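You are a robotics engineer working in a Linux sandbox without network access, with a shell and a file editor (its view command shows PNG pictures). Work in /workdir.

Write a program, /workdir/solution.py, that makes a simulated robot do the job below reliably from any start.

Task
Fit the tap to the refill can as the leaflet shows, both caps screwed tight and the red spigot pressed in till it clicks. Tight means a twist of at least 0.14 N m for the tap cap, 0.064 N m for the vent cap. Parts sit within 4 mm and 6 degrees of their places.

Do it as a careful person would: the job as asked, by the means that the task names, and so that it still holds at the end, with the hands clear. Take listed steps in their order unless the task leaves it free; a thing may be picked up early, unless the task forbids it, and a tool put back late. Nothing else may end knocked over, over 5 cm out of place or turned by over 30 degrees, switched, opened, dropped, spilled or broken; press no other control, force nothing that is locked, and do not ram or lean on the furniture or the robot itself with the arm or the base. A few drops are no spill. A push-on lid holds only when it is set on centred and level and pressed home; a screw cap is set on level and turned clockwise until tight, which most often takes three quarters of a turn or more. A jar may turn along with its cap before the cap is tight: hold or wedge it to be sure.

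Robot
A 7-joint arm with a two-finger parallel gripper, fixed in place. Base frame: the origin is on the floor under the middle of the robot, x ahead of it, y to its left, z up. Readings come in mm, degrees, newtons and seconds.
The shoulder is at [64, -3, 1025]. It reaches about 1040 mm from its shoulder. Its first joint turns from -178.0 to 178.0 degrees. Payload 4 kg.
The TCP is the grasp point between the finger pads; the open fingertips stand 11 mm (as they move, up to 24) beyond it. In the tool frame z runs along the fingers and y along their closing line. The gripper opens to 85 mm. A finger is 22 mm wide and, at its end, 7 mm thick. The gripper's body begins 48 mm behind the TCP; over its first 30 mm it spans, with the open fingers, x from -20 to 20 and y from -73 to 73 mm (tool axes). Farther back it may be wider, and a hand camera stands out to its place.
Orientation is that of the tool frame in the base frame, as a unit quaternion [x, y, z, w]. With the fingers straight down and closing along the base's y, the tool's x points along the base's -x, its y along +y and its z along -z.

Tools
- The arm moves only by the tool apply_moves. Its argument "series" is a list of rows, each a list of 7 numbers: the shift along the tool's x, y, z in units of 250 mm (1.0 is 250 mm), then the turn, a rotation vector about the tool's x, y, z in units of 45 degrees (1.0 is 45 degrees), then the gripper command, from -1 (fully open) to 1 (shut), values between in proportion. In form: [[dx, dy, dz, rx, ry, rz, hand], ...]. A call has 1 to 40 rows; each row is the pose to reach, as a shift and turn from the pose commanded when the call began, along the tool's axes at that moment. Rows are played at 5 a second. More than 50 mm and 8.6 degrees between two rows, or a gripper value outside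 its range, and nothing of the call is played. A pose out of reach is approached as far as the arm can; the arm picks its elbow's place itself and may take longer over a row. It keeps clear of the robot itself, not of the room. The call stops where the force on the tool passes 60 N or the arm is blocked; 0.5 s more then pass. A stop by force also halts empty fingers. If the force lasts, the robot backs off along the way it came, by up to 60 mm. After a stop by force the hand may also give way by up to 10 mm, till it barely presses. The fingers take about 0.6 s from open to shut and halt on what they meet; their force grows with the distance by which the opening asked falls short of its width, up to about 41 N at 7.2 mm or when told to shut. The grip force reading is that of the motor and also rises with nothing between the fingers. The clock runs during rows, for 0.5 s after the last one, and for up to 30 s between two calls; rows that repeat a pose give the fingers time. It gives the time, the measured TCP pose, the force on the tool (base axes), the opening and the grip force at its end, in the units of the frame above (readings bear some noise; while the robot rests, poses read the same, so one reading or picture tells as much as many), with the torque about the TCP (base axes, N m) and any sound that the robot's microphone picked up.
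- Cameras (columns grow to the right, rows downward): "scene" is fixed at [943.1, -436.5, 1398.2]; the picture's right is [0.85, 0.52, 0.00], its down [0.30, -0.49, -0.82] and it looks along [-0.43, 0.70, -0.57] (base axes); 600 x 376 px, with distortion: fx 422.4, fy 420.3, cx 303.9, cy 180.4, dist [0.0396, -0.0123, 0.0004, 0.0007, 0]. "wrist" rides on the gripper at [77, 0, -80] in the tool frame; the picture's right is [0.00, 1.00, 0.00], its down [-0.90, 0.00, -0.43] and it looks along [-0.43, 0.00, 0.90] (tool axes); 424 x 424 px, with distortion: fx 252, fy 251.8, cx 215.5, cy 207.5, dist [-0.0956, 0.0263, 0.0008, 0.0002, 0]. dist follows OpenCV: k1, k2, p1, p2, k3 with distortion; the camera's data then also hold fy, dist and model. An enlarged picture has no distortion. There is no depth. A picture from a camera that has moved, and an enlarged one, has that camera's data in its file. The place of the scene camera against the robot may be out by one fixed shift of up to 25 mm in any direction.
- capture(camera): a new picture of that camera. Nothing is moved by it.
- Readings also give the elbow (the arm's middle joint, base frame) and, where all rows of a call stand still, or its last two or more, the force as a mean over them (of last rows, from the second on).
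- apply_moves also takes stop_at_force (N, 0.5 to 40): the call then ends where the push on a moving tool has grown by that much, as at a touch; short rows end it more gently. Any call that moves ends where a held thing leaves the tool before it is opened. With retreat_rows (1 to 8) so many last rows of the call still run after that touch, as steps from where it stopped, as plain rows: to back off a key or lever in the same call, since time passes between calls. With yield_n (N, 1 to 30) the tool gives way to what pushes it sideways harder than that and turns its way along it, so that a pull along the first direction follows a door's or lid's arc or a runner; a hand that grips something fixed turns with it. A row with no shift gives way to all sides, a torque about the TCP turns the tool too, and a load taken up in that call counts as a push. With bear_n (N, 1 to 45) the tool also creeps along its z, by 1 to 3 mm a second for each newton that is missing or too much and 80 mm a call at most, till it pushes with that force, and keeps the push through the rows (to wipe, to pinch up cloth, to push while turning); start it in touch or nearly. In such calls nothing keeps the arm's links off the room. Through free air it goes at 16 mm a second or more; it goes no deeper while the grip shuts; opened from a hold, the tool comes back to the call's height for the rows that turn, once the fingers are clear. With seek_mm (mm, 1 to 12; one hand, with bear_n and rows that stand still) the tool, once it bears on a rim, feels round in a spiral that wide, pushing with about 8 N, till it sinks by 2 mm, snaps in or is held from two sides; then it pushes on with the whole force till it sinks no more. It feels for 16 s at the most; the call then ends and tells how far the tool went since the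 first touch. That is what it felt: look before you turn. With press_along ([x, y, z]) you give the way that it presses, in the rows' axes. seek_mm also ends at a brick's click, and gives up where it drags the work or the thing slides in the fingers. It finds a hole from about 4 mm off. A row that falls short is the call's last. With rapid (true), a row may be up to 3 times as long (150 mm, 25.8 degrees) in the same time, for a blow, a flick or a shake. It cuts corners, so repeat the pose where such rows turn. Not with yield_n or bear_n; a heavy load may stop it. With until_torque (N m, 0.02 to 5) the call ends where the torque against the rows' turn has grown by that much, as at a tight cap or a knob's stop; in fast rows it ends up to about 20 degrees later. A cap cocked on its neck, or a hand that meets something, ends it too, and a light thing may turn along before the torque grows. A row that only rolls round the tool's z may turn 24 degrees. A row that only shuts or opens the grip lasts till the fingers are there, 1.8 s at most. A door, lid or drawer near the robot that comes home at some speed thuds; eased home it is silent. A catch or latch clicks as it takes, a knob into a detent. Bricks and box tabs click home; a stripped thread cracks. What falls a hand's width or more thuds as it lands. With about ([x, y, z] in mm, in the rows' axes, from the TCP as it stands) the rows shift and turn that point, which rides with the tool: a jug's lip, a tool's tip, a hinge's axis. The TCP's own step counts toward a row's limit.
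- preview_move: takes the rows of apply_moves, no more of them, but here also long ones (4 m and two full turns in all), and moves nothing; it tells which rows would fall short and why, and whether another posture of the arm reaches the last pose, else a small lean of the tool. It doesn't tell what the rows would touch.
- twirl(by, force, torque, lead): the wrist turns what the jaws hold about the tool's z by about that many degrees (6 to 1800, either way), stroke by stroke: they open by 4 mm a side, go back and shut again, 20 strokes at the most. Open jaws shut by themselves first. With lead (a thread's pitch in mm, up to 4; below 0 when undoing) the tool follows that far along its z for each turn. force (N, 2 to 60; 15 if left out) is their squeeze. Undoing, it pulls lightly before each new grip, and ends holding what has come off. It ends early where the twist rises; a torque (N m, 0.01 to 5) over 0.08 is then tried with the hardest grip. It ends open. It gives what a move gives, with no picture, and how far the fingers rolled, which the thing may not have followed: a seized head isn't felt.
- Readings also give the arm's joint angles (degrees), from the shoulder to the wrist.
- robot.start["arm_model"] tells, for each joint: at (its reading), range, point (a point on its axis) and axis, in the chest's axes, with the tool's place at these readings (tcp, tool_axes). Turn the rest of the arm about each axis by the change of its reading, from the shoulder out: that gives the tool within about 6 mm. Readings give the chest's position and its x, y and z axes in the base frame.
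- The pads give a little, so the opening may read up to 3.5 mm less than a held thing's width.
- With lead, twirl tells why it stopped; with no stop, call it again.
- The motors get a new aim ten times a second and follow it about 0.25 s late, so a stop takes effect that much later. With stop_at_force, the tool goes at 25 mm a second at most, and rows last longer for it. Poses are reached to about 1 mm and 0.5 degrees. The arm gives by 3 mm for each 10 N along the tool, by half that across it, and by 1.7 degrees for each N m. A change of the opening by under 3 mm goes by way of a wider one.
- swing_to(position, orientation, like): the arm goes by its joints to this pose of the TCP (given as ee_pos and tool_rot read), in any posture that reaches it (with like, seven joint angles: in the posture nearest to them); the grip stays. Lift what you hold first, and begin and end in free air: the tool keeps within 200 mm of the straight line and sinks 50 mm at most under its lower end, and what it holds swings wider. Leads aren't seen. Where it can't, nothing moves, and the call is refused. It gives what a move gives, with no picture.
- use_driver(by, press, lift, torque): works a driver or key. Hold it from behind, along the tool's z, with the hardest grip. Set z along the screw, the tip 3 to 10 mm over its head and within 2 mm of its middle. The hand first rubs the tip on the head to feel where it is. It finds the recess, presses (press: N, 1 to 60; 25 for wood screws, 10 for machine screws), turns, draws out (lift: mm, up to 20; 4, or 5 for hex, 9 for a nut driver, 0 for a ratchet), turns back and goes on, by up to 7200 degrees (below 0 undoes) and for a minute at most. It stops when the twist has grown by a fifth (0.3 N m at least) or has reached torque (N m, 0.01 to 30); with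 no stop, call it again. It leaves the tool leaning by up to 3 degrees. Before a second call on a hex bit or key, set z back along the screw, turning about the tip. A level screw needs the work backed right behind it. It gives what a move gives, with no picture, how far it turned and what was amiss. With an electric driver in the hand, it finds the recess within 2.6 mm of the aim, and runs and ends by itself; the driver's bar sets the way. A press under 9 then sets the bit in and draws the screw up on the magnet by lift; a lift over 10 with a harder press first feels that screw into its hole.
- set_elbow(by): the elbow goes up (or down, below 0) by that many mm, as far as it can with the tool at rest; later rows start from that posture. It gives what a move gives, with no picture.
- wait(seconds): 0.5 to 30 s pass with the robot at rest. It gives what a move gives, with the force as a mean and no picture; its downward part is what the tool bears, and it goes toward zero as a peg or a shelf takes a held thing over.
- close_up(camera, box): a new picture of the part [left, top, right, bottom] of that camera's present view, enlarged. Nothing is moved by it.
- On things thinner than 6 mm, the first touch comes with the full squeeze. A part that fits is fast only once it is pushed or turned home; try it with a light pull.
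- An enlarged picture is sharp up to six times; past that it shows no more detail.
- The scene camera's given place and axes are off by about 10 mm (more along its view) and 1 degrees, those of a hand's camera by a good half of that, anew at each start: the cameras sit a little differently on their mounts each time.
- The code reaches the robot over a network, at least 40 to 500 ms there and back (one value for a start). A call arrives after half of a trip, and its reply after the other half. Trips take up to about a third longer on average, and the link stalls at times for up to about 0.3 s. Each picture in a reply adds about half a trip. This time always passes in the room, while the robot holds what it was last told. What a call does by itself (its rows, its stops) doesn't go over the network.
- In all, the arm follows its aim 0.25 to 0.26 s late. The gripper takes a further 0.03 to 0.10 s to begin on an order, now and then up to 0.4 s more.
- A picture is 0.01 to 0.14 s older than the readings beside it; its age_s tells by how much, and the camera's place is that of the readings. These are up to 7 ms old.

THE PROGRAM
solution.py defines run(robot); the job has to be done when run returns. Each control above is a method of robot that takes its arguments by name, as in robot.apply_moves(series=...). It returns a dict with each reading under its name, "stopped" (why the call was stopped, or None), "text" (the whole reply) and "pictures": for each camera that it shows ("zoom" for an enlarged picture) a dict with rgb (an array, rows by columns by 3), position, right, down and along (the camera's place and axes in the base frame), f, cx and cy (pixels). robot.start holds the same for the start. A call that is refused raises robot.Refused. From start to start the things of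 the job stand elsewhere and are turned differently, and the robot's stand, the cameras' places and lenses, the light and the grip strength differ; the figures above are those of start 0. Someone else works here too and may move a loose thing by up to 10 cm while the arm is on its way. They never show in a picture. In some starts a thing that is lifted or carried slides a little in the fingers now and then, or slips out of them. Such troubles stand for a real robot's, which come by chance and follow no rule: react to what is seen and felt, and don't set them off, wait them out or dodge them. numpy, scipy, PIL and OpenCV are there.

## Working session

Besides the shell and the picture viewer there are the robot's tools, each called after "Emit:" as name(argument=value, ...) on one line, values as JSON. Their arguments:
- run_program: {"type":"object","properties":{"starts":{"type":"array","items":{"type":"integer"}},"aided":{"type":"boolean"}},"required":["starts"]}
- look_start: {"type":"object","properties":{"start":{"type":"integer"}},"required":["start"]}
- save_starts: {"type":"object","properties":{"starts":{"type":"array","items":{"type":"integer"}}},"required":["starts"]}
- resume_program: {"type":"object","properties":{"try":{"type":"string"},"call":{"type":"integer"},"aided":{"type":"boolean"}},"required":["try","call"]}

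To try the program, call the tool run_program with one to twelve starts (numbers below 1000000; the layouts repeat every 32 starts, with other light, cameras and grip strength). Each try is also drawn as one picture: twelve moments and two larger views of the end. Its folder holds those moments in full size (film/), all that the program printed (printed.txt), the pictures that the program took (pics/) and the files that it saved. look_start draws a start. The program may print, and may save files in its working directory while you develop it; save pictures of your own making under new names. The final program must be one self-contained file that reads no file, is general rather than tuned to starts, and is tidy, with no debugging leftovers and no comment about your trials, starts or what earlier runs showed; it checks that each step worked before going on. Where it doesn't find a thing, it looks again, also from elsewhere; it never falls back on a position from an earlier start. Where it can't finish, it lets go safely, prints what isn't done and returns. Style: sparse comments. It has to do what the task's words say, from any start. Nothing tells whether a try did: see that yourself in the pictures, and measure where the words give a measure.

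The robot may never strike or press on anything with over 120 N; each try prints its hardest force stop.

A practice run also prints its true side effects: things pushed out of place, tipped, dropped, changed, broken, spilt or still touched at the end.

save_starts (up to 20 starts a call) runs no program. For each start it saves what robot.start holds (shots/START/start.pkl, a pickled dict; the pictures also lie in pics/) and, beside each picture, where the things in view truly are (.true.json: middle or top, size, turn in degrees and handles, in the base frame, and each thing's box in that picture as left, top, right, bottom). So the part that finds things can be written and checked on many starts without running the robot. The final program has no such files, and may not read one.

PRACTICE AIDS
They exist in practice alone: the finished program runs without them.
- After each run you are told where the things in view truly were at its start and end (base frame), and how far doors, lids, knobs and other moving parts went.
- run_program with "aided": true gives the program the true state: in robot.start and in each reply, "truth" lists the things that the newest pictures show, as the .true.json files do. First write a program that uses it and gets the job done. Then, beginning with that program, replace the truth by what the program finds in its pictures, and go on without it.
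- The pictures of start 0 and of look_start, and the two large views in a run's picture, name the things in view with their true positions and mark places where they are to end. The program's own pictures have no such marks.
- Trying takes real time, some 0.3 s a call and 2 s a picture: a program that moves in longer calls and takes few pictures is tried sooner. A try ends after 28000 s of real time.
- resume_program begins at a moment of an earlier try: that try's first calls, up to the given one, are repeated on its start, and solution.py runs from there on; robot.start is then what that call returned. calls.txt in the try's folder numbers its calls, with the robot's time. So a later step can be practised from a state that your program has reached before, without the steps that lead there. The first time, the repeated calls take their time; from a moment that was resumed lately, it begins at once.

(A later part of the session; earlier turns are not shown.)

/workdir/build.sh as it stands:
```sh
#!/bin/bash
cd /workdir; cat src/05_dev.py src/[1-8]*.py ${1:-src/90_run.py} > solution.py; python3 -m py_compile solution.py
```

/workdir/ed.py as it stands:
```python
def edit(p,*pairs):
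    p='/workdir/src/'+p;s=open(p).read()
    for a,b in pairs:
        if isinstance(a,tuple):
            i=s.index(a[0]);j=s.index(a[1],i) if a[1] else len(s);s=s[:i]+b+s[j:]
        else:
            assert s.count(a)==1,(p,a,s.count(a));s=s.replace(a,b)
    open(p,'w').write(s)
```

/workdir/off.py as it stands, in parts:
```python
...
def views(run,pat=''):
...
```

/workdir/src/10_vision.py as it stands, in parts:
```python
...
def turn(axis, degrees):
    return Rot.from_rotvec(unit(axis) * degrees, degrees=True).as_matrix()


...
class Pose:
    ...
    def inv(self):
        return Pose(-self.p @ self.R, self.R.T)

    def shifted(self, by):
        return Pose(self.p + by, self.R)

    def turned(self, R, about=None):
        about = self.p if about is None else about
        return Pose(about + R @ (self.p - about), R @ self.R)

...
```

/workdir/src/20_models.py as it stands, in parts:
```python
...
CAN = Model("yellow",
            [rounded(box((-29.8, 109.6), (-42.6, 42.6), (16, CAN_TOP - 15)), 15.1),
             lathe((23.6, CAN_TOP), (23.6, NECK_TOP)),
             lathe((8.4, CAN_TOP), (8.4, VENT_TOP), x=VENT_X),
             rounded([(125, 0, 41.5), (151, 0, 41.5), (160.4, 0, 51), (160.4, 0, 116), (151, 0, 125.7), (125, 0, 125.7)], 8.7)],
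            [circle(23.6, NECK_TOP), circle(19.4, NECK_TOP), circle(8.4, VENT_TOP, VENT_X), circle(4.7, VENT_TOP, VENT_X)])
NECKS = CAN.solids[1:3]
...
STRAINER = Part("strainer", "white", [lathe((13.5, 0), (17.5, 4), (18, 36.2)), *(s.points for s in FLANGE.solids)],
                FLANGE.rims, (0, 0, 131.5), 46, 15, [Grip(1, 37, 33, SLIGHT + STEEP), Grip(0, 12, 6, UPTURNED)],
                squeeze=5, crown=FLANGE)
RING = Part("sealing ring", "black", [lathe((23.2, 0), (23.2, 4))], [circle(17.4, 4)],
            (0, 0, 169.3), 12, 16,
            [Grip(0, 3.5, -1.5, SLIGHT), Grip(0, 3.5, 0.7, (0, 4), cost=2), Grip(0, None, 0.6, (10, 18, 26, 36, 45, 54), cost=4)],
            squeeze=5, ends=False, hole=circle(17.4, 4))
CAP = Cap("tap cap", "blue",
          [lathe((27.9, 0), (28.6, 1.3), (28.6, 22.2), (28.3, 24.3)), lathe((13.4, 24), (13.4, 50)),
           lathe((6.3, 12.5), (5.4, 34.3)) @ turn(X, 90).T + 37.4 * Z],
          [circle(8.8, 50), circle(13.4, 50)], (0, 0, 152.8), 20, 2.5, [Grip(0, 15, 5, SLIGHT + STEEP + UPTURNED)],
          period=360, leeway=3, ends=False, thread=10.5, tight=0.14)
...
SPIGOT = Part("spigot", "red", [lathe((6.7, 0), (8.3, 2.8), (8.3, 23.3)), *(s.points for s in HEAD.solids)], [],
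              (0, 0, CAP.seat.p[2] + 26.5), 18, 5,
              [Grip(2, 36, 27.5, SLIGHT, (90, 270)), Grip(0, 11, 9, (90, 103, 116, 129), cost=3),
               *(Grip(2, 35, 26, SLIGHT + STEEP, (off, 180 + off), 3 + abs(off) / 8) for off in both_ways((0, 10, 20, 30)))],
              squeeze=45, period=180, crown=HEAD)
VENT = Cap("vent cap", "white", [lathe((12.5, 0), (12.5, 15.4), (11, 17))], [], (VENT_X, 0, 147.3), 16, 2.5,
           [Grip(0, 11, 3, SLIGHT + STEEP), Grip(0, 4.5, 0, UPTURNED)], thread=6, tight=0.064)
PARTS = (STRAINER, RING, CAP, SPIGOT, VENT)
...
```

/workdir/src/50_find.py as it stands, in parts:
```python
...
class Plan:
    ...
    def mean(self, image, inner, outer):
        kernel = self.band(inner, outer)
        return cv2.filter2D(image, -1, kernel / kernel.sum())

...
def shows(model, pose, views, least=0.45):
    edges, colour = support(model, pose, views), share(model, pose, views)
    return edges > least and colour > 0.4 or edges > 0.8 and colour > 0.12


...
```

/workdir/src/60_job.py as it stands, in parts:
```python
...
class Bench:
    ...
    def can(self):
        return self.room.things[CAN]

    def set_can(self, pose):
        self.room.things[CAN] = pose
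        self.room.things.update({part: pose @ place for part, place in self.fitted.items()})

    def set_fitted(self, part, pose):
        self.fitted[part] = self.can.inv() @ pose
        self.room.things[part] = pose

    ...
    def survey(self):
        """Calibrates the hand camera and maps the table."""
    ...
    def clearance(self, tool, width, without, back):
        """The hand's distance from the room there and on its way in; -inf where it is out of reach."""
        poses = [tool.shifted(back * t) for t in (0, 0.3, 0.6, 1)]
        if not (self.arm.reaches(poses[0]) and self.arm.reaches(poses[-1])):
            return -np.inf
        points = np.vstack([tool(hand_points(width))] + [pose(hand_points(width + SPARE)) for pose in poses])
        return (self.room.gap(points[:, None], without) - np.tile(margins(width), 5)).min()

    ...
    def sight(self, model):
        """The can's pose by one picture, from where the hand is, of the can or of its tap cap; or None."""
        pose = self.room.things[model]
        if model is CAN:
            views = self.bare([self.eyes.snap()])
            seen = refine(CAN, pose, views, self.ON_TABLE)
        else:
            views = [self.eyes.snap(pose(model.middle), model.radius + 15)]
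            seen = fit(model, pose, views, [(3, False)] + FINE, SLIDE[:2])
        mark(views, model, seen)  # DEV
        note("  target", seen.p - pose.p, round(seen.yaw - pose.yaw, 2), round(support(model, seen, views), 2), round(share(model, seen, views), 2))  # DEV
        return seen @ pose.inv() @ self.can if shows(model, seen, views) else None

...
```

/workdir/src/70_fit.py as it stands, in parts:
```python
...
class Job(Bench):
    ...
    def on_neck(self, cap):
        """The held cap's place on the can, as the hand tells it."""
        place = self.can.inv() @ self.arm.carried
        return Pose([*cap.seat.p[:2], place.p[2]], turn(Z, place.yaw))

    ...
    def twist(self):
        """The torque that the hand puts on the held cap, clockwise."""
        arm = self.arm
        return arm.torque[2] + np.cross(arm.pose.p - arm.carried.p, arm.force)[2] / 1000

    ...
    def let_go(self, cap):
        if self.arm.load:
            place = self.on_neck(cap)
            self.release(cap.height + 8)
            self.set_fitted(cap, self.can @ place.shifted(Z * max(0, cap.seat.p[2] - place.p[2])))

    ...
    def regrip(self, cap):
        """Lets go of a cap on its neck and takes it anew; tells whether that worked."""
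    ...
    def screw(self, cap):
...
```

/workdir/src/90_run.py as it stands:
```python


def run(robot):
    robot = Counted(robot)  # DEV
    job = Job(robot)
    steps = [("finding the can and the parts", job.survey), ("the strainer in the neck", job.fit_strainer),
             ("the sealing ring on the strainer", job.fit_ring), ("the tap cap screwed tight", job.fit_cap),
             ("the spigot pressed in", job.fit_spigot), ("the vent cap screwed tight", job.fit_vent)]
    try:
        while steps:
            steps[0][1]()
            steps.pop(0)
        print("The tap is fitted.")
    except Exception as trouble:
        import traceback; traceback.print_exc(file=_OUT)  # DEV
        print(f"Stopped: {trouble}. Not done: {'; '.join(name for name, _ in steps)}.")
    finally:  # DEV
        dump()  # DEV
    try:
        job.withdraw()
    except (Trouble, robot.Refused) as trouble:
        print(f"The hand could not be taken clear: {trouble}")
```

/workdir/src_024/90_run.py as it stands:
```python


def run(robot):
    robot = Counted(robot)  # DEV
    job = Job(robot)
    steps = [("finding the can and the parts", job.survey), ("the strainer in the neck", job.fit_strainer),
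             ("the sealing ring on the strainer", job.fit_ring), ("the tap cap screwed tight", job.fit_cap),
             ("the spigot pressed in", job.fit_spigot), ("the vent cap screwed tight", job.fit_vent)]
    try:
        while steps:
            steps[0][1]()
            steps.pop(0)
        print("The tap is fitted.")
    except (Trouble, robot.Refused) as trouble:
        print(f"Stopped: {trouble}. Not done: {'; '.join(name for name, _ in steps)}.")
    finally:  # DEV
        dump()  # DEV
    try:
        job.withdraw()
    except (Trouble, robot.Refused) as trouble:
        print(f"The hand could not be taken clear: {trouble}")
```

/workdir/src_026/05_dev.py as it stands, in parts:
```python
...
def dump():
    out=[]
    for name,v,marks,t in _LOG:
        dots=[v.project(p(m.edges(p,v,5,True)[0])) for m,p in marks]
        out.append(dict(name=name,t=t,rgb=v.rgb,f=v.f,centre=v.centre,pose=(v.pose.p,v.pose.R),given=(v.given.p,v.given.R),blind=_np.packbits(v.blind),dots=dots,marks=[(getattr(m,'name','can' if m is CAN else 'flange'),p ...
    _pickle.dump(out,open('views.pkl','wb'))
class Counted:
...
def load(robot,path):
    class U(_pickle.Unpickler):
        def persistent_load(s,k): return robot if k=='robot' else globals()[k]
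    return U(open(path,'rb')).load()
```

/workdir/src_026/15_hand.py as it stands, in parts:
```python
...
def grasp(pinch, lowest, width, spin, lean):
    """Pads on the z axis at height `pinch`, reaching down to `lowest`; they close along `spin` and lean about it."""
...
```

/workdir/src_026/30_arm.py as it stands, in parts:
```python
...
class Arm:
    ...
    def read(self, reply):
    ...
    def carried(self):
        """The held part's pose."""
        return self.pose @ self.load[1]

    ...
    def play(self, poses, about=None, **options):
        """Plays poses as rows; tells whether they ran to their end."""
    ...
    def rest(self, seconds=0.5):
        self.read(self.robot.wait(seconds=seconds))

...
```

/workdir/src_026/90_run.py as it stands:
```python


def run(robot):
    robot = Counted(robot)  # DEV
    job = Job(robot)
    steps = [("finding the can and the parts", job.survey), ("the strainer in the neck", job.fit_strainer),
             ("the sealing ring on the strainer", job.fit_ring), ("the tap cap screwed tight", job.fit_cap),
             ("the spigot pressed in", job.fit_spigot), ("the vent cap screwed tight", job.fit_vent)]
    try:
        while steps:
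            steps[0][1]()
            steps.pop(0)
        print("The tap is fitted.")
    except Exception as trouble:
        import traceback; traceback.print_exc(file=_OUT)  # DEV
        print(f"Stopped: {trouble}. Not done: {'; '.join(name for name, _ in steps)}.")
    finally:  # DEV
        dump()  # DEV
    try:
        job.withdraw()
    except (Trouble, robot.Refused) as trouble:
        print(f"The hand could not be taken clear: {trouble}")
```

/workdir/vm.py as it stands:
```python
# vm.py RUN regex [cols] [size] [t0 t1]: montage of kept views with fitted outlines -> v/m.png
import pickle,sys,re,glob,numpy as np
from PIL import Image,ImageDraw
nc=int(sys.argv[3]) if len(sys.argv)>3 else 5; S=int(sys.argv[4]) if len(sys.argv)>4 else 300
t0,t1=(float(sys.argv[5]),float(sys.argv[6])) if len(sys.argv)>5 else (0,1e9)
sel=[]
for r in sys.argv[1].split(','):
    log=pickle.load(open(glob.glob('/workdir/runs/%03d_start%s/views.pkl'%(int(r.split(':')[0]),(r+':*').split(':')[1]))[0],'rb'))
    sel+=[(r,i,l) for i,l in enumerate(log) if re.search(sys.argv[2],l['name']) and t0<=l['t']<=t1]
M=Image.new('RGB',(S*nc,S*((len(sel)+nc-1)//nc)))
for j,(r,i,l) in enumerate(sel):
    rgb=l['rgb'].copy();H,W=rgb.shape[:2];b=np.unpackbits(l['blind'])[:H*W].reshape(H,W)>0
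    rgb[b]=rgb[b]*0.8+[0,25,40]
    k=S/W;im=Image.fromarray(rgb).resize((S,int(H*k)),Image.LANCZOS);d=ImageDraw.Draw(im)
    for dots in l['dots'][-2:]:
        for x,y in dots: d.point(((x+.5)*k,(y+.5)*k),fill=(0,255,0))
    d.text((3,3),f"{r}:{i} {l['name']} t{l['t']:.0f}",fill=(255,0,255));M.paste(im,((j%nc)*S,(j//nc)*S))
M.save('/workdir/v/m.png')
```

```bash
cd /workdir && python3 sm.py 29 | cut -c1-1500; tail -32 runs/029_start71/notes.txt | cut -c1-190
```

```text
029_start70 [742] The tap is fitted. 
   [72]pick strainer 14/14 | [107]lowered [ 0.22 -1.23 4.04] 1.0 [ 0.1 -0.8 0.4] False | [121]ex stra -0.9,-1.2,131.6 t0 | [132]centred 47.7 | [146]ex stra -0.1,-0.1,131.6 t0 | [158]pick sealing 0/6 | [175]in hand [-0.73 0.31 -0.59] [-9.73 3.57 1.29] 0.91 0.9 0.97 46.3 | [191]lowered [ 0.09 -0.06 6.23] 0.5 [ 0.3 -0.3 1.1] False | [204]ex seal 0.5,0.6,169.5 t0 | [219]rec tap tilt 13.1 sup 0.91 ov 0.98 | [219]pick tap 7/18 | TURNED 748 T[0.41, 0.54] regrips 3 | [424]ex tap 0.1,0.1,152.7 t0 y4 | [451]hover [-0.11 -0.61 0. ] 0.91 0.43 | [475]lowered [-0.25 0.35 -5.13] 0.4 [ 0. -0.1 0.4] True | [477] [line, lower] row 4: {heard: snap} | [492]ex spig -0.4,0.9,179.8 t0 y5 | [518]rec vent tilt 89.1 sup 0.9 ov 0.8 | [518]pick vent 90/1 | [534]in hand [-0.19 -0.2 0.45] [-0.03 -5.87 -0.02] 0.96 0.96 0.98 24.7 | [534]put down [68 | [563]rec vent tilt 89.2 sup 0.96 ov 0.92 | [563]pick vent 54/35 | TURNED 450 T[0.5, 0.42, 0.38, 0.29, 0.21, 0.17, 0.33, 0.44, 0.39] regrips 5 | [742]ex vent 95.1,-0.3,147.7 t1 
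029_start71 [853] Stopped: the hand cannot turn the vent cap. Not done: the vent cap screwed tight. 
   [20] [follow, travel] {out of reach, approached as far as the arm can: row 2 (row 2: joint 1 at its end (1 is at | [21] [follow, travel] {out of reach, approached as far as the arm can: row 2 (row 2: joint 1 at its end (1 is at | [66]can [549.42 557.58 739.02] -124.48 sup [0.96, 0.83, 0.64] | [80]pick strainer 14/14 | [88]hover [ 0.12 -0.62 0. ] 0.01 0.03 | [101]rec strainer tilt 1.8 sup 0.03 ov 0.02 | [135]pick strainer 14/14 | [186]ex stra 1.1,-0.2,131.3 t1 | [198]pick sealing 14/16 | [212]in hand [0.66 0.04 1.1 ] [-3.27 -3.78 6.9 ] 0.98 0.8 0.98 47.0 | [240]lowered [ 0.93 -1. -0.61] 1.7 [-0.5 -1. 3.2] True | [252]ex seal 1.6,-1.2,170.9 t5 | [263]centred 46.5 | [283]ex seal 0.4,0.2,168.9 t1 | [296]pick tap 14/14 | [419]regrip lean 21 [ 0. 0. -4.46] 0.2 0.6 0.72 | [419]check [ 0.35 -0.02 0. ] 0.5 | [448]ex tap 0.4,0.1,158.7 t0 y57 | TURNED 750 T[0.48, 0.3, 0.19, 0.23, 0.08, 0.64] regrips 10 | [622]ex tap 0.0,0.0,152.9 t0 y6 | [637]pick spigot 21/21 | [672]lowered [-0.24 -0.27 -5.51] 0.1 [ 1.1 0.2 -0.4] True | [674] [line, lower] row 4: {heard: snap} | [692]ex spig 0.6,-0.2,179.7 t1 y-175 | [843]target [1.22 1.05 0. ] -0.49 0.48 0.68 
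029_start73 [760] The tap is fitted. 
   [122]ex stra -0.2,0.6,131.2 t0 | [200]in hand [-2.51 0.1 -3.83] [-0.87 -0.49 9.48] 0.83 0.83 0.95 45.0 | [211]lowered [-0.31 -0.14 5.33] 0.5 [-0.1 -0.1 0.2] False | [225]ex seal -0.9,1.0,170.8 t4 | [233]centred 47.5 | [253]ex seal 0.4,0.3,168.9 t1 | TURNED 747 T[0.6] regrips 3 | [458]ex tap -0.0,-0.4,152.9 t0 y9 | [504]lowered [ 0.6 0.19 -5.75] 0.6 [-0.3 -0.2 -0.7] True | [506] [line, lower] row 4: {heard: snap} | [523]ex spig 0.3,-0.5,179.9 t1 y8 | [552]rec vent tilt 87.0 sup 0.21 ov 0.62 | TURNED 454 T[0.33, 0.53, 0.48, 0.38, 0.18, 0.22, 0.22, 0.43, 0.44] regrips 5 | [760]ex vent 94.9,-0.2,148.4 t0 
029_start75 [834] The tap is fitted. 
   [118]ex stra -1.2,-0.0,131.5 t0 | [134]centred 47.3 | [151]ex stra -0.8,-0.9,131.9 t0 | [167]centred 47.1 | [181]ex stra 0.0,-0.2,131.4 t0 | [243]ex seal -0.0,-0.9,169.0 t0 | [257]pick tap 21/21 | [306] [press, deliver] row 6: it sank and bears again, or is held from two sides{the tool went since the first to | [306]seek [ -1.47 -0.49 163.16]  | TURNED 747 T[0.61] regrips 3 | [459]ex tap 0.1,0.2,152.4 t0 y6 | [486]hover [-0.2 0.03 0. ] 0.98 0.43 | [514]lowered [ 0.27 0.63 -3.34] 1.2 [ 2.3 -1.1 1.4] True | [517] [line, lower] row 4: {heard: snap} | [534]ex spig 0.0,0.3,179.8 t0 y6 | [562]rec vent tilt 87.4 sup 0.83 ov 0.81 | [562]pick vent 108/21 | [582]put down [53 | [619]rec vent tilt 89.7 sup 0.9 ov 0.9 | [619]pick vent 54/36 | TURNED 450 T[0.02, 0.5, 0.33, 0.16, 0.21, 0.15, 0.23, 0.49, 0.27, 0.27] regrips 6 | [834]ex vent 94.6,0.2,148.0 t1 
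029_start76 [837] The tap is fitted. 
   [134]ex stra -0.1,0.0,131.3 t0 | [201]ex seal 0.3,-0.6,169.3 t0 | [228]hover [-1.84 -1.95 0. ] 0.03 0.0 | [243]rec tap tilt 15.9 sup 0.11 ov 0.0 | TURNED 734 T[0.55, 0.47] regrips 2 | [473]can [385.29 423.86 739.53] 164.5 sup [0.63, 0.99, 0.99] | [488]ex tap -0.1,-0.1,153.1 t0 y20 | [542]lowered [ 0.23 0.3 -5.49] 0.5 [-3.9 1.9 -0.8] True | [545] [line, lower] row 4: {heard: snap} | [564]ex spig -0.1,-0.5,179.7 t1 y19 | [578]can [385.28 423.76 739.89] 164.62 sup [0.6, 0.95, 0.95] | [595]rec vent tilt 23.7 sup 0.78 ov 0.91 | [595]pick vent 21/12 | [614]NOWAY | [625] [follow, travel] {out of reach, approached as far as the arm can: row 22 (row 22: joint 6 at its end (1 is  | TURNED 463 T[0.24, 0.23, 0.15, 0.12, 0.16, 0.21, 0.34, 0.25, 0.04, 0.16] regrips 5 | [837]ex vent 94.6,-0.0,147.8 t0 
029_start77 [914] The tap is fitted. 
   [81]hover [-1.39 0.61 0. ] 0.01 0.05 | [96]rec strainer tilt 1.0 sup 0.03 ov 0.16 | [132]pick strainer 21/21 | [184]ex stra -0.6,1.1,131.2 t0 | [194]centred 47.9 | [209]ex stra 0.1,0.0,131.2 t0 | [268]ex seal -0.1,-0.3,168.8 t1 | TURNED 749 T[0.32, 0.39, 0.4] regrips 2 | [446]can [299.35 322.37 739.64] 17.49 sup [0.73, 0.63, 0.67] | [460]ex tap -0.2,0.5,153.1 t0 y6 | [489]hover [-0.31 0.19 0. ] 0.89 0.43 | [503] [follow, carry] row 17: the held thing left the tool | [535]rec spigot tilt 79.9 sup 0.91 ov 0.95 | [535]pick spigot 54/33 | [568]gripped 36.8 22.5  | [588]in hand [ 0.29 -0.09 -0.5 ] [-4.6 0.28 5.78] 1.0 1.0 0.69 35.9 | [588]target [ 0.1 -0.65 0. ] 0.0 0.0 0.96 | [603]can [299.56 321.98 739.75] 17.52 sup [0.82, 0.59, 0.91] | [619]in hand [0.63 0.1 5.09] [-3.12 8.76 0.08] 0.94 0.96 0.35 35.9 | [619]target [ 0.02 -0.24 0. ] 0.0 0.0 0.95 | [630]lowered [-0.47 -0.13 -5.02] 0.6 [ 0.8 -0.1 -0.4] True | [633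] [line, lower] row 4: {heard: snap} | [651]ex spig -0.5,1.2,179.9 t0 y6 | TURNED 460 T[0.21, 0.16, 0.1, -0.0, 0.09, 0.06, 0.18, 0.2, 0.15] regrips 4 | [836]can [298.26 322.59 739.03] 17.3 sup [0.53, 0.66, 0.88] | [860]can [299.02 322.66 739.7 ] 17.33 sup [0.55, 0.93, 0.91] | [886]can [299.12 322.84 739.51] 17.33 sup [0.56, 0.75, 0.92] | [900]ex vent 94.2,0.4,148.3 t0 
[819]   regrip lean 0 [-0.    0.    0.33] 0.8 0.99 0.71
[819]    check [-0.04  0.17  0.  ] 0.99
[826]   rolled 36 of 36 [ 94.96  -0.03 146.83] yaw 71 T 0.0 [-1.9 -3.9 10.9] 24.4 J [-9.4 19.6] 
[826]   target [1.   0.66 0.  ] 0.26 0.61 0.69
[830] travel 7 2.0 [495.56 480.8  938.09] 60
[835]   target [-1.12 -0.88  0.  ] -0.25 0.71 0.85
[835]   regrip lean 0 [-0.    0.01 -0.14] -1.5 0.98 0.72
[835]    check [0.01 0.17 0.  ] 0.98
[843]   rolled 36 of 36 [ 95.28  -0.39 146.44] yaw 34 T 0.0 [-2.2 -2.4 12.2] 24.3 J [-9.4 20.6] 
[843]   target [1.22 1.05 0.  ] -0.49 0.48 0.68
[846]   rolled 36 of 36 [ 97.01  -0.4  145.91] yaw -2 T -0.03 [-3.1 -3.4 10.9] 24.3 J [ -2.3 -12.6] 
[846]   target [-0.05 -0.12  0.  ] -0.76 0.57 0.52
[848]   rolled 36 of 36 [ 96.42   0.66 145.41] yaw -37 T 0.01 [-3.9 -1.2 11.1] 24.3 J [  5.  -45.8] 
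[848]   target [ 0.02 -0.39  0.  ] 0.42 0.74 0.82
[850]   rolled 10 of 10 [ 96.04  -0.4  144.93] yaw -47 T -0.02 [-2.5 -1.6 12.7] 24.3 J [  7. -55.] 
[850]   target [-0.25 -0.05  0.  ] 0.14 0.84 0.86
Traceback (most recent call last):
  File "solution.py", line 1993, in run
    steps[0][1]()
    ~~~~~~~~~~~^^
  File "solution.py", line 1943, in fit_vent
    self.screw(VENT)
    ~~~~~~~~~~^^^^^^
  File "solution.py", line 1930, in screw
    tight = self.drive(cap)
  File "solution.py", line 1902, in drive
    if self.free_turn(cap) < 10 and not self.regrip(cap):
                                        ~~~~~~~~~~~^^^^^
  File "solution.py", line 1828, in regrip
    raise Trouble(f"the hand cannot turn the {cap.name}")
<run_path>.Trouble: the hand cannot turn the vent cap
[853] travel 27 2.0 [ 368.4   76.5 1139.3] 166
```

```bash
cd /workdir && awk -F'[][]' '$2>=700 && $2<=820' runs/029_start71/notes.txt | grep -v "travel\|candidate\|check" | cut -c1-150 | head -50; awk '$1>=826' runs/029_start71/trace.txt | cut -c1-200 | head -30;  python3 vm.py 29:71 "sight" 4 280 800 853
```

```text
[705] can [549.71 559.5  738.89] -125.42 sup [0.98, 0.92, 0.83]
[721]   recognise vent cap [750.44  69.59 747.91] tilt 1.2 yaw 4 sup 0.9 ov 0.81 sh 0.85
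[721]   holds 148 2.1
[721] pick vent cap lean 0 w 25 tool lean 1 roll 0
[732]   hover [0.2 0.  0. ] 0.97 0.73
[736]   gripped 24.8 23.3 [-0.05  0.09 -0.11]
[738]   in hand [0.08 0.62 0.46] [-0.7  -0.27  0.09] 1.0 1.0 0.69 24.8
[738] carry 14 [(33, 39), (49, 83), (46, 80), (43, 74), (36, 52), (34, 39), (36, 34), (36, 34), (34, 37), (35, 45), (37, 54)]
[754]   in hand [-0.03  0.03  0.08] [-0.1  -0.51 -0.06] 1.0 1.0 0.67 24.8
[754]   target [ 0.98 -0.18  0.  ] -0.53 0.69 0.58
[757]   lowered [ 0.72  0.91 -1.32] 0.9 [ 0.  -0.6  0.4] False
[761]   rolled 30 of 30 [ 95.54   0.86 151.48] yaw -18 T 0.06 [ 0.5 -0.3  6.9] 24.8 J [  2.2 -54.1] 
[771]   target [-0.85 -1.08  0.  ] 0.03 0.59 0.83
[771]   regrip lean 0 [-0.    0.   -0.83] -8.1 0.6 0.7
[784]   rolled 115 of 115 [ 94.24   0.13 148.96] yaw -140 T 0.0 [1.4 1.6 8.8] 24.9 J [  3.9 -52.3] 
[795]   target [-0.38 -0.04  0.  ] 0.23 0.65 0.83
[795]   regrip lean 0 [-0.    0.    0.12] -1.7 0.87 0.71
[804]   rolled 56 of 56 [ 94.93  -0.25 148.18] yaw 162 T -0.03 [1.4 0.3 7.3] 24.5 J [-6.2  0.2] 
[806]   rolled 36 of 36 [ 94.45  -0.21 147.48] yaw 126 T 0.03 [-0.1 -1.5 12.5] 24.5 J [  0.7 -33.2] 
[806]   target [1.87 0.43 0.  ] -1.03 0.81 0.72
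[808]   rolled 20 of 20 [ 95.87   0.34 147.08] yaw 107 T -0.01 [-1.1 -2.3 12.4] 24.5 J [  4.7 -51.5] 
[808]   target [-0.36  0.05  0.  ] 0.48 0.8 0.84
[819]   target [-1.07 -0.82  0.  ] 0.54 0.68 0.83
[819]   regrip lean 0 [-0.    0.    0.33] 0.8 0.99 0.71
826.5 play<roll_cap<drive p [493.8, 480.2, 912.4] yaw -108.9 lean 0.3 F [-1.9, -3.9, 10.9] T [0.01, 0.03, 0.0] w 24.4 23.6 q [45, 54, -9, 46, 8, 81, 20]  
828.6 play<grip<release p [493.8, 480.3, 912.4] yaw -109.0 lean 0.3 F [-0.23, -0.03, 0.23] T [0.0, 0.02, 0.0] w 39.6 0.1 q [45, 54, -9, 46, 8, 81, 20]  
829.5 play<line<release p [493.5, 479.9, 928.1] yaw -109.0 lean 0.2 F [0.1, 0.1, 0.3] T [0.01, -0.02, 0.02] w 39.6 0.0 q [45, 54, -10, 44, 8, 83, 20]  
832.1 play<follow<travel p [496.0, 480.7, 930.3] yaw -71.9 lean 0.1 F [-0.19, -0.01, -0.03] T [-0.01, 0.0, 0.02] w 39.6 0.0 q [42, 54, -16, 43, 13, 84, 55]  
832.8 play<line<settle p [496.0, 480.7, 930.3] yaw -71.9 lean 0.1 F [0.28, -0.06, 0.15] T [0.0, -0.03, 0.01] w 39.6 0.0 q [42, 54, -16, 43, 13, 84, 55]  
833.6 play<line<settle p [495.8, 480.7, 934.9] yaw -71.9 lean 0.1 F [0.5, 0.4, -0.5] T [0.02, 0.04, -0.05] w 39.6 0.0 q [42, 54, -16, 42, 13, 85, 55]  
834.4 play<line<settle p [495.9, 480.7, 935.8] yaw -71.9 lean 0.1 F [0.6, -0.1, 0.2] T [0.0, 0.01, -0.01] w 39.6 0.1 q [42, 54, -16, 42, 13, 85, 55]  
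835.1 play<line<settle p [495.9, 480.4, 938.0] yaw -71.9 lean 0.1 F [-0.1, -0.4, -0.1] T [0.02, 0.05, 0.04] w 39.6 0.0 q [42, 54, -16, 42, 13, 85, 55]  
836.4 play<line<settle p [493.7, 480.6, 934.7] yaw -71.9 lean 0.1 F [0.0, -0.2, 0.4] T [-0.01, 0.02, 0.0] w 39.6 0.1 q [42, 54, -16, 43, 13, 84, 54]  
837.1 play<line<settle p [493.7, 480.5, 934.7] yaw -71.9 lean 0.1 F [0.2, 0.5, -0.8] T [0.0, 0.0, -0.02] w 39.6 0.1 q [42, 54, -16, 43, 13, 84, 54]  
838.6 play<line<regrip p [493.6, 480.4, 912.9] yaw -71.9 lean 0.1 F [-0.1, 0.1, 0.1] T [0.0, 0.01, 0.0] w 39.6 0.1 q [42, 54, -16, 46, 13, 81, 54]  
840.0 play<grip<regrip p [493.9, 480.4, 913.2] yaw -72.0 lean 0.1 F [0.73, 0.29, 0.18] T [0.08, -0.2, -0.02] w 24.3 23.7 q [42, 54, -16, 46, 14, 81, 54]  
842.6 play<roll_cap<drive p [493.7, 480.4, 912.5] yaw -108.1 lean 0.2 F [-2.2, -2.4, 12.2] T [-0.06, -0.04, 0.0] w 24.3 24.0 q [44, 54, -9, 46, 8, 80, 21]  
845.5 play<roll_cap<drive p [493.3, 480.4, 912.0] yaw -144.0 lean 0.3 F [-3.1, -3.4, 10.9] T [-0.06, -0.13, -0.03] w 24.3 23.7 q [47, 53, -2, 47, 2, 79, -13]  
848.5 play<roll_cap<drive p [493.4, 480.8, 911.6] yaw -179.8 lean 0.4 F [-3.9, -1.2, 11.1] T [-0.09, -0.09, 0.01] w 24.3 23.6 q [50, 53, 5, 47, -4, 79, -46]  
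850.1 play<roll_cap<drive p [493.4, 480.9, 911.4] yaw 170.2 lean 0.2 F [-2.5, -1.6, 12.7] T [0.0, 0.0, -0.02] w 24.3 23.5 q [50, 53, 7, 47, -6, 80, -55]  
852.2 play<grip<release p [493.4, 480.9, 911.4] yaw 170.1 lean 0.2 F [-0.05, -0.01, -0.08] T [0.03, -0.03, 0.03] w 39.6 0.0 q [50, 53, 7, 47, -6, 80, -55]  
853.2 play<line<release p [494.4, 480.2, 926.7] yaw 170.1 lean 0.2 F [-0.3, -0.8, 0.1] T [-0.01, -0.03, -0.01] w 38.9 0.2 q [50, 53, 7, 45, -6, 82, -55]  
861.6 play<follow<travel p [367.1, 76.1, 1131.9] yaw -0.3 lean 0.5 F [-0.4, 0.15, 0.09] T [0.02, -0.02, -0.01] w 84.9 0.2 q [-10, 1, -24, 90, 1, 89, 165]  
```

View /workdir/v/m.png

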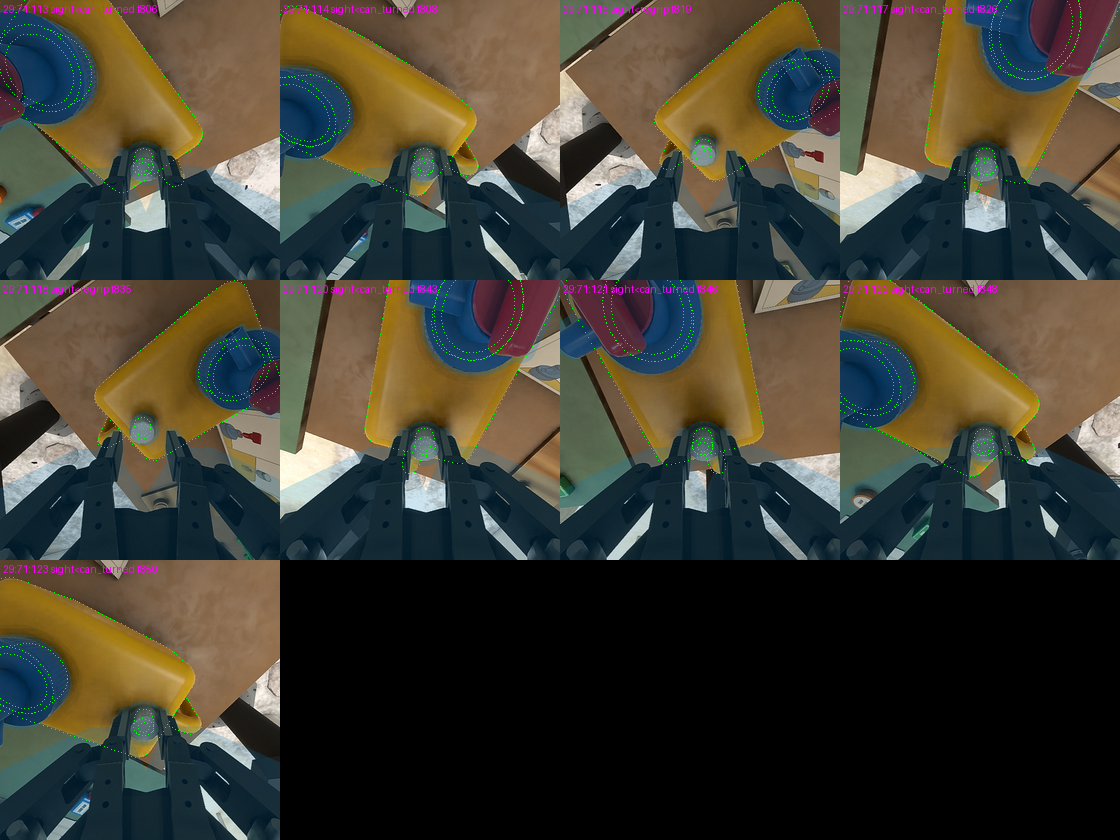

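```bash
cd /workdir && cat > t29.py <<'E'
exec(open('/workdir/off.py').read())
job=load(None,'/tmp/job7.pkl');vs=views('29:71');room=job.room
def last(name,t): return [Pose(m[1],m[2]) for v in vs if v.t<=t for m in v.marks if m[0]==name][-1]
for p in PARTS: room.things.pop(p,None)
job.set_can(last('can',706));room.table=job.can.p[2]
job.set_fitted(CAP,last('tap cap',630));job.fitted[SPIGOT]=Pose([.6,-.2,179.7],turn(Z,-175))
for t in (836,851):
    job.set_can(last('can',t));print(job.can.p,job.can.yaw,job.can.tilt)
    for z in (147.3,148,149):
      place=Pose([95,0,z],turn(Z,-47));g=VENT.grips[0]
      print(z,[round(job.clearance(job.can@place@grasp(g.pinch,g.lowest,25,s,0),25,[VENT,STRAINER,RING,*NECKS],Z*50),1) for s in range(0,360,15)])
E
python3 t29.py | sed 's/np.float64//g; s/[()]//g'; grep -n "leaflet\|board" runs/029_start71/notes.txt | head
```

```text
[548.81 557.82 738.89] -125.16704861223758 2.308582271536622e-05
147.3 [5.2, 5.2, -4.9, -1.8, -4.4, 2.6, 5.2, 5.2, 2.5, 2.5, 2.5, 5.2, 5.2, 5.2, -4.9, -1.8, -4.4, 2.6, 5.2, 5.2, -inf, -inf, -inf, 5.2]
148 [5.9, 5.7, -4.9, -1.8, -4.4, 2.6, 5.9, 5.9, 3.2, 3.2, 3.2, 5.9, 5.9, 5.7, -4.9, -1.8, -4.4, 2.6, 5.9, 5.9, -inf, -inf, -inf, 5.9]
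149 [6.9, 5.7, -4.5, -1.8, -4.2, 2.6, 6.9, 6.9, 4.2, 4.2, 4.2, 6.9, 6.9, 5.7, -4.5, -1.8, -4.2, 2.6, 6.9, 6.9, -inf, -inf, -inf, 6.9]
[549.75 558.31 738.89] -125.77735408546148 0.0018757251525698241
147.3 [4.3, 4.3, -4.9, -1.8, -4.4, 2.6, 4.3, 4.3, 2.2, 2.2, 2.2, 4.3, 4.3, 4.3, -4.9, -1.8, -4.4, 2.6, 4.3, 4.3, -inf, -inf, -inf, 4.3]
148 [5.0, 5.0, -4.9, -1.8, -4.4, 2.6, 5.0, 5.0, 2.9, 2.9, 2.9, 5.0, 5.0, 5.0, -4.9, -1.8, -4.4, 2.6, 5.0, 5.0, -inf, -inf, -inf, 5.0]
149 [6.0, 5.9, -4.7, -1.8, -4.4, 2.6, 6.0, 6.0, 3.9, 3.9, 3.9, 6.0, 6.0, 5.9, -4.7, -1.8, -4.4, 2.6, 6.0, 6.0, -inf, -inf, -inf, 6.0]
17:[35] leaflet 45 [780.15 340.42 737.71] -45.0 30.1
18:[35]   board 0.062 [708.72 202.   737.71] 132.1
```

```bash
cd /workdir && python3 - <<'E'
exec(open('ed.py').read())
edit('60_job.py',('        return seen @ pose.inv() @ self.can if shows(model, seen, views) else None','''        if not shows(model, seen, views):
            return None
        return seen if model is CAN else self.can.shifted(seen.p - pose.p)'''))
E
cat e15.py; for d in runs/02[2-9]_*; do echo -n "${d:5} $(awk '{for(i=1;i<NF;i++) if($i=="w" && $(i+2)>m) m=$(i+2)} END{print m}' $d/trace.txt) | "; done; echo; grep -h "" runs/022_start4/notes.txt | tail -30 | cut -c1-200
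```

```text
def steps(job,cap,name,by,n,press,limit):
    arm=job.arm;out=[]
    for k in range(n):
        if by>0 and job.free_turn(cap)<by+5: job.regrip(cap);out.append('regrip')
        axis=arm.carried.p
        arm.play([arm.aim.turned(turn(Z,-by*t),axis) for t in (.5,1)],bear_n=press,press_along=(-Z@arm.aim.R).tolist())
        T=job.twist();Ts=[]
        for _ in range(3): arm.rest(0.5);Ts.append(round(float(job.twist()),2))
        tr={t['name']:t for t in job.robot.capture(camera='scene')['truth']}
        print(name,by,'hand %.1f z %.2f T %.2f'%(job.on_neck(cap).yaw,job.on_neck(cap).p[2],T),Ts,'true',tr.get(name,{}).get('yaw'),tr.get(name,{}).get('centre',[0]*3)[2],'can',tr['refill can']['yaw'],arm.heard,file=LOG,flush=True)
        if limit and T>limit: break
class J(Job):
    def tighten(s,cap):
        steps(s,cap,'vent cap',5,30,8,0.4)
        return True
def run(robot):
    global LOG; LOG=open('probe.txt','w')
    job=J(Counted(robot))
    try:
        job.survey();job.fit_vent()
        job.regrip(VENT)
        steps(job,VENT,'vent cap',-4,12,8,0)
        print(job.robot.wait(seconds=1)['text'])
        job.let_go(VENT)
    finally: dump()
022_start10 25.6 | 022_start4 40.7 | 022_start9 34.6 | 023_start32 0.2 | 023_start33 0.2 | 023_start34 0.2 | 023_start35 0.2 | 023_start37 0.1 | 023_start39 0.1 | 023_start40 0.2 | 023_start42 0.2 | 023_start44 0.3 | 023_start45 0.2 | 023_start46 0.2 | 023_start47 0.1 | 024_start0 41.5 | 024_start1 35.5 | 024_start2 27.1 | 024_start3 18.5 | 024_start4 40.2 | 024_start5 32.4 | 025_start10 25.2 | 025_start14 30.4 | 025_start2 27.3 | 025_start3 33.4 | 025_start4 19.3 | 025_start8 28.7 | 026_start13 36.2 | 026_start15 21.6 | 026_start36 25.4 | 026_start40 44.2 | 026_start6 36.3 | 026_start7 40.6 | 027_start33 21.4 | 027_start38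 30.4 | 027_start41 9.4 | 027_start44 33.2 | 028_start32 11.0 | 028_start34 44.2 | 028_start43 38.5 | 028_start45 40.6 | 028_start46 29.5 | 029_start70 41.7 | 029_start71 24.4 | 029_start73 41.4 | 029_start75 41.4 | 029_start76 24.5 | 029_start77 23.4 | 
[168]   target [0.51 0.31 0.  ] 0.12 0.82 0.64
[168]   regrip lean 7 [ 0.   -0.    0.41] -19.3 0.93 0.79
[180]   rolled 110 of 110 [ 94.4   -0.57 148.79] yaw -42 T -0.03 [-3.8 -5.2  7.2] 24.7 J [ 35.8 -48.5] 
[183] travel 15 0.1 [452.47 572.87 941.56] 54
[191]   target [-0.18 -0.12  0.  ] -0.1 0.9 0.64
[191]   regrip lean 7 [ 0.   -0.    0.32] -8.8 0.96 0.8
[203]   rolled 59 of 58 [ 94.7   -0.2  148.22] yaw -109 T -0.03 [-3.5 -3.3  7.2] 24.4 J [26.9  1.5] 
[205]   rolled 36 of 36 [ 94.8   -0.09 147.92] yaw -145 T -0.0 [-3.9 -4.5 12.3] 24.4 J [ 33.9 -35.3] 
[205]   target [-1.1   0.35  0.  ] -0.33 0.77 0.78
[208]   rolled 15 of 15 [ 95.68  -0.36 147.62] yaw -160 T -0.02 [-3.3 -3.6 11.9] 24.4 J [ 36.1 -50.9] 
[208]   target [ 0.52 -1.12  0.  ] 0.78 0.77 0.74
[211] travel 15 0.7 [451.53 572.55 940.39] 56
[219]   target [0.64 0.69 0.  ] -0.39 0.88 0.64
[219]   regrip lean 7 [ 0.   -0.    0.32] 2.8 0.94 0.79
[230]   rolled 36 of 36 [ 95.1    0.31 147.37] yaw 167 T 0.04 [-3.  -4.9 10.9] 24.5 J [21.2 25.5] 
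[230]   target [-0.07 -0.63  0.  ] 0.49 0.87 0.72
[232] !! ['roll_cap', 'drive'] stopped in row 3: the torque grew by the amount asked; the commanded pose is now the measu 
[232]   rolled 3 of 36 [ 95.89   0.42 147.29] yaw 163 T -0.04 [-0.7  0.8  0. ] 24.7 J [21.7 22.6] STOP
[236] TURNED 477.31467225016354
[240] travel 6 19.5 [ 430.55  495.79 1090.06] 10
[242] travel 11 72.0 [ 296.57  535.81 1072.76] 18
[246] travel 14 72.0 [ 370.05  397.06 1031.72] 115
[251] can [363.69 538.67 739.61] 22.76 sup [0.68, 0.95, 0.83]
[251] travel 13 49.0 [ 460.95  556.66 1030.05] 120
[256] travel 12 41.9 [517.65 491.67 980.01] 80
[260] travel 16 4.0 [ 367.67  574.36 1003.02] 4
[266] examine vent cap [ 94.9   -0.4  148.07] tilt 0.1 yaw 155.5 1.0 0.78
[266] travel 11 2.0 [451.88 573.41 940.75] 53
[274]   target [ 0.3  -0.01  0.  ] -0.02 0.85 0.64
[274]   regrip lean 7 [ 0.   -0.   -0.26] 0.6 0.88 0.78
```

```bash
cd /workdir && for s in 10 9; do echo start $s; cut -c1-110 runs/022_start$s/probe.txt | awk '{$1="";$2="";print}' | sed 's/hand//; s/true//; s/can//' ; done; python3 sm.py 24:3 25:4 26:15 27:33 | grep -o "^0[0-9_a-z]*\|TURNED [^|]*"
```

```text
start 10
  5  17.7 z 145.86 T 0.19 [0.05, 0.02, 0.05]  -33.0 896.0  145.0
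  5  12.9 z 145.16 T 0.21 [0.08, 0.04, 0.03]  -33.0 896.0  145.0
  5  7.8 z 144.96 T 0.14 [0.08, 0.06, 0.08]  -33.0 896.0  145.0
  5  2.7 z 144.46 T 0.14 [0.05, 0.08, 0.03]  -33.0 896.0  145.0
  5  -2.3 z 143.56 T 0.07 [-0.02, 0.01, 0.01]  -33.0 896.0  145.0
  5  -7.4 z 143.16 T 0.06 [-0.1, -0.11, -0.11]  -33.0 896.0  145.0
  5  -14.0 z 147.92 T 0.25 [0.1, 0.14, 0.14]  -33.0 896.0  145.0
  5  -18.9 z 147.32 T 0.22 [0.17, 0.13, 0.12]  -33.0 896.0  145.0
  5  -23.6 z 146.72 T 0.21 [0.13, 0.15, 0.1]  -33.0 896.0  145.0
  5  -28.9 z 146.22 T 0.08 [0.07, 0.05, 0.04]  -33.0 896.0  145.0
  5  -34.2 z 145.42 T 0.08 [-0.06, -0.07, -0.06]  -33.0 896.0  145.0
  5  -39.1 z 144.92 T 0.09 [-0.04, 0.02, -0.1]  -33.0 896.0  145.0
  5  -44.1 z 144.32 T 0.06 [-0.05, -0.14, -0.09]  -33.0 896.0  145.0
  5  -49.1 z 143.82 T 0.32 [0.05, 0.05, 0.07]  -33.0 896.0  145.0
  5  -53.8 z 143.22 T 0.23 [0.07, -0.0, 0.08]  -33.0 896.0  145.0
  5  -53.7 z 147.92 T 0.20 [0.02, 0.02, 0.16]  -33.0 896.0  145.0
  5  -58.5 z 147.52 T 0.22 [0.12, 0.2, 0.1]  -33.0 896.0  145.0
  5  -63.6 z 146.92 T 0.19 [0.16, 0.14, 0.17]  -33.0 896.0  145.0
  5  -68.7 z 146.52 T 0.17 [0.08, 0.07, 0.08]  -33.0 896.0  145.0
  5  -74.1 z 146.02 T 0.14 [-0.03, -0.04, -0.03]  -33.0 896.0  145.0
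  5  -79.1 z 145.22 T 0.11 [-0.01, -0.05, -0.06]  -32.0 896.0  145.0
  5  -84.2 z 144.82 T 0.05 [-0.06, -0.02, -0.06]  -33.0 896.0  145.0
  5  -88.8 z 144.33 T 0.15 [0.04, 0.02, -0.01]  -33.0 896.0  145.0
  5  -93.8 z 143.82 T 0.23 [0.1, 0.11, 0.07]  -33.0 896.0  145.0
  5  -97.3 z 148.20 T 0.14 [-0.01, 0.02, 0.09]  -33.0 896.0  145.0
  5  -102.0 z 147.90 T 0.31 [0.19, 0.16, 0.18]  -33.0 896.0  145.0
  5  -107.1 z 147.40 T 0.26 [0.12, 0.12, 0.12]  -33.0 896.0  145.0
  5  -112.1 z 146.60 T 0.08 [0.09, 0.1, 0.09]  -33.0 896.0  145.0
  5  -117.2 z 146.20 T 0.14 [0.05, 0.08, 0.07]  -33.0 896.0  145.0
  5  -122.4 z 145.60 T 0.07 [-0.08, -0.06, -0.02]  -33.0 896.0  145.0
  -4  -118.4 z 148.40 T -0.09 [-0.07, -0.14, -0.09]  -28.0 896.0  145.0
  -4  -114.4 z 148.40 T -0.12 [-0.06, -0.04, -0.07]  -22.0 896.0  145.0
  -4  -110.5 z 148.30 T -0.04 [-0.09, -0.03, -0.05]  -17.0 896.0  145.0
  -4  -106.4 z 148.21 T -0.03 [-0.05, -0.05, -0.06]  -12.0 896.0  145.0
  -4  -102.2 z 148.01 T 0.00 [-0.04, -0.02, 0.0]  -8.0 896.0  145.0
  -4  -98.6 z 147.40 T 0.02 [-0.03, -0.04, 0.0]  -4.0 896.0  145.0
  -4  -94.4 z 147.20 T -0.02 [-0.02, -0.03, 0.0]  0.0 896.0  145.0
  -4  -90.5 z 147.20 T 0.00 [-0.02, -0.01, -0.02]  4.0 896.0  145.0
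  -4  -86.4 z 147.31 T -0.01 [-0.02, 0.0, -0.05]  8.0 896.0  145.0
  -4  -82.6 z 147.10 T -0.02 [-0.01, -0.02, -0.01]  12.0 896.0  145.0
  -4  -78.5 z 147.00 T 0.01 [-0.01, -0.01, -0.04]  17.0 896.0  145.0
  -4  -74.4 z 146.90 T -0.01 [-0.02, 0.0, -0.05]  21.0 896.0  145.0
start 9
  5  -9.7 z 146.68 T 0.20 [0.11, 0.12, 0.08]  -178.0 896.0  -32.0
  5  -14.8 z 146.49 T 0.04 [0.01, -0.02, -0.07]  -178.0 896.0  -32.0
  5  -19.5 z 146.28 T 0.43 [0.24, 0.06, 0.05]  -178.0 896.0  -32.0
  -4  -36.7 z 148.09 T -0.11 [-0.16, -0.08, -0.11]  -175.0 896.0  -32.0
  -4  -32.4 z 148.09 T -0.05 [-0.11, -0.09, -0.11]  -171.0 896.0  -32.0
  -4  -28.7 z 148.39 T -0.07 [-0.06, -0.09, -0.07]  -166.0 896.0  -32.0
  -4  -24.5 z 148.39 T -0.05 [-0.07, -0.06, -0.12]  -162.0 896.0  -32.0
  -4  -20.4 z 148.39 T -0.05 [-0.08, -0.05, -0.05]  -158.0 896.0  -32.0
  -4  -16.4 z 148.19 T -0.02 [-0.05, -0.03, -0.05]  -153.0 896.0  -32.0
  -4  -12.7 z 147.69 T 0.02 [0.0, -0.02, -0.03]  -148.0 896.0  -32.0
  -4  -8.5 z 147.39 T -0.04 [-0.03, -0.03, -0.04]  -143.0 896.0  -32.0
  -4  -4.6 z 147.39 T -0.02 [-0.02, 0.02, 0.0]  -139.0 896.0  -32.0
  -4  -0.4 z 147.39 T -0.01 [-0.06, -0.02, -0.0]  -135.0 896.0  -32.0
  -4  3.5 z 147.49 T -0.03 [0.0, -0.04, 0.02]  -131.0 896.0  -32.0
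  -4  7.4 z 147.49 T -0.04 [-0.02, -0.0, -0.02]  -127.0 896.0  -32.0
024_start3
025_start4
026_start15
TURNED 746 T[-0.12, 0.01, 0.09, 0.19, 0.36, 0.7] regrips 5 
TURNED 460 T[0.11, 0.17, 0.08, 0.11, 0.13, 0.02, 0.09, 0.28, 0.16] regrips 4 
027_start33
TURNED 745 T[0.23, 0.26, 0.36, 0.35] regrips 3 
TURNED 465 T[0.33, 0.16, 0.15, 0.15, 0.07, -0.01, 0.01, 0.03, 0.23] regrips 6 
```

```bash
cd /workdir && cat > e18.py <<'E'
def run(robot):
    LOG=open('probe.txt','w')
    job=Job(Counted(robot));arm=job.arm
    def true():
        tr={t['name']:t for t in job.robot.capture(camera='scene')['truth']}
        return tr.get('vent cap',{}).get('yaw'),tr['refill can']['yaw']
    try:
        job.survey();job.screw(VENT)
        print('tight',true(),file=LOG)
        job.regrip(VENT)
        print('regripped',true(),arm.reply['gripper_force'],file=LOG)
        for k in range(14):
            axis=arm.carried.p;Ts=[]
            for _ in range(1):
                arm.play([arm.aim.turned(turn(Z,3*t),axis) for t in (.5,1)]);Ts.append(job.twist())
            for _ in range(4): arm.rest(0.5);Ts.append(job.twist())
            print('hand %.0f T %.3f'%(job.on_neck(VENT).yaw,np.mean(Ts)),true(),file=LOG,flush=True)
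        job.let_go(VENT)
    finally: dump()
E
./build.sh e18.py
```

```text
(no output)
```

Emit:
run_program(starts=[33,15,77], aided=true)

```text
start 33: the program ran to its end; ended at 321 s after 210 calls; force stops 0; side effects: none; picture: runs/030_start33/film.png
truly, at the start (base frame, mm): refill can middle [482.0, 478.0, 823.0], turned 58.0 degrees; strainer cup middle [604.0, 383.0, 761.0], turned 1.0 degrees; sealing ring middle [667.0, 171.0, 764.0], turned -45.0 degrees; tap cap middle [574.0, 287.0, 765.0], turned -122.0 degrees; tap spigot middle [774.0, 122.0, 771.0], turned -16.0 degrees; vent cap middle [493.0, 306.0, 748.0], turned 108.0 degrees
truly, at the end (base frame, mm): refill can middle [483.0, 477.0, 823.0], turned 58.0 degrees; strainer cup middle [604.0, 383.0, 761.0], turned 1.0 degrees; sealing ring middle [667.0, 171.0, 764.0], turned -45.0 degrees; tap cap middle [574.0, 287.0, 765.0], turned -122.0 degrees; tap spigot middle [774.0, 122.0, 771.0], turned -16.0 degrees; vent cap middle [499.0, 503.0, 896.0], turned 85.0 degrees; soap paste tub middle [232.0, 769.0, 750.0], turned -45.0 degrees; tap leaflet middle [887.0, 367.0, 873.0], turned -46.0 degrees; sample flask middle [169.0, 700.0, 750.0], turned -48.0 degrees; tap parts board middle [740.0, 184.0, 758.0], turned -45.0 degrees

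start 15: the program ran to its end; ended at 394 s after 222 calls; force stops 0; side effects: none; picture: runs/030_start15/film.png
truly, at the start (base frame, mm): refill can middle [625.0, 244.0, 823.0], turned -136.0 degrees; strainer cup middle [801.0, 55.0, 771.0], turned -24.0 degrees; sealing ring middle [687.0, 105.0, 764.0], turned -43.0 degrees; tap cap middle [730.0, 171.0, 775.0], turned -45.0 degrees; tap spigot middle [777.0, -40.0, 761.0], turned 51.0 degrees; vent cap middle [668.0, 28.0, 748.0], turned 158.0 degrees; tap parts board middle [759.0, 120.0, 758.0], turned -43.0 degrees; tap leaflet middle [865.0, 317.0, 873.0], turned -45.0 degrees
truly, at the end (base frame, mm): refill can middle [625.0, 244.0, 823.0], turned -136.0 degrees; strainer cup middle [801.0, 55.0, 771.0], turned -24.0 degrees; sealing ring middle [687.0, 105.0, 764.0], turned -43.0 degrees; tap cap middle [730.0, 171.0, 775.0], turned -45.0 degrees; tap spigot middle [777.0, -40.0, 761.0], turned 51.0 degrees; vent cap middle [603.0, 223.0, 896.0], turned 126.0 degrees; tap parts board middle [759.0, 120.0, 758.0], turned -43.0 degrees; tap leaflet middle [865.0, 317.0, 873.0], turned -45.0 degrees

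start 77: the program ran to its end; ended at 323 s after 197 calls; force stops 0; side effects: none; picture: runs/030_start77/film.png
truly, at the start (base frame, mm): refill can middle [361.0, 342.0, 823.0], turned 17.0 degrees; strainer cup middle [418.0, 190.0, 761.0], turned -153.0 degrees; sealing ring middle [518.0, 114.0, 764.0], turned -53.0 degrees; tap cap middle [649.0, 186.0, 775.0], turned -147.0 degrees; tap spigot middle [633.0, 22.0, 761.0], turned 30.0 degrees; vent cap middle [472.0, 242.0, 748.0], turned 25.0 degrees; tap parts board middle [591.0, 117.0, 758.0], turned -53.0 degrees
truly, at the end (base frame, mm): refill can middle [361.0, 342.0, 823.0], turned 16.0 degrees; strainer cup middle [418.0, 190.0, 761.0], turned -153.0 degrees; sealing ring middle [518.0, 114.0, 764.0], turned -53.0 degrees; tap cap middle [649.0, 186.0, 775.0], turned -147.0 degrees; tap spigot middle [633.0, 22.0, 761.0], turned 30.0 degrees; vent cap middle [390.0, 350.0, 896.0], turned -9.0 degrees; tap leaflet middle [708.0, 340.0, 873.0], turned -45.0 degrees; tap parts board middle [591.0, 117.0, 758.0], turned -53.0 degrees
```

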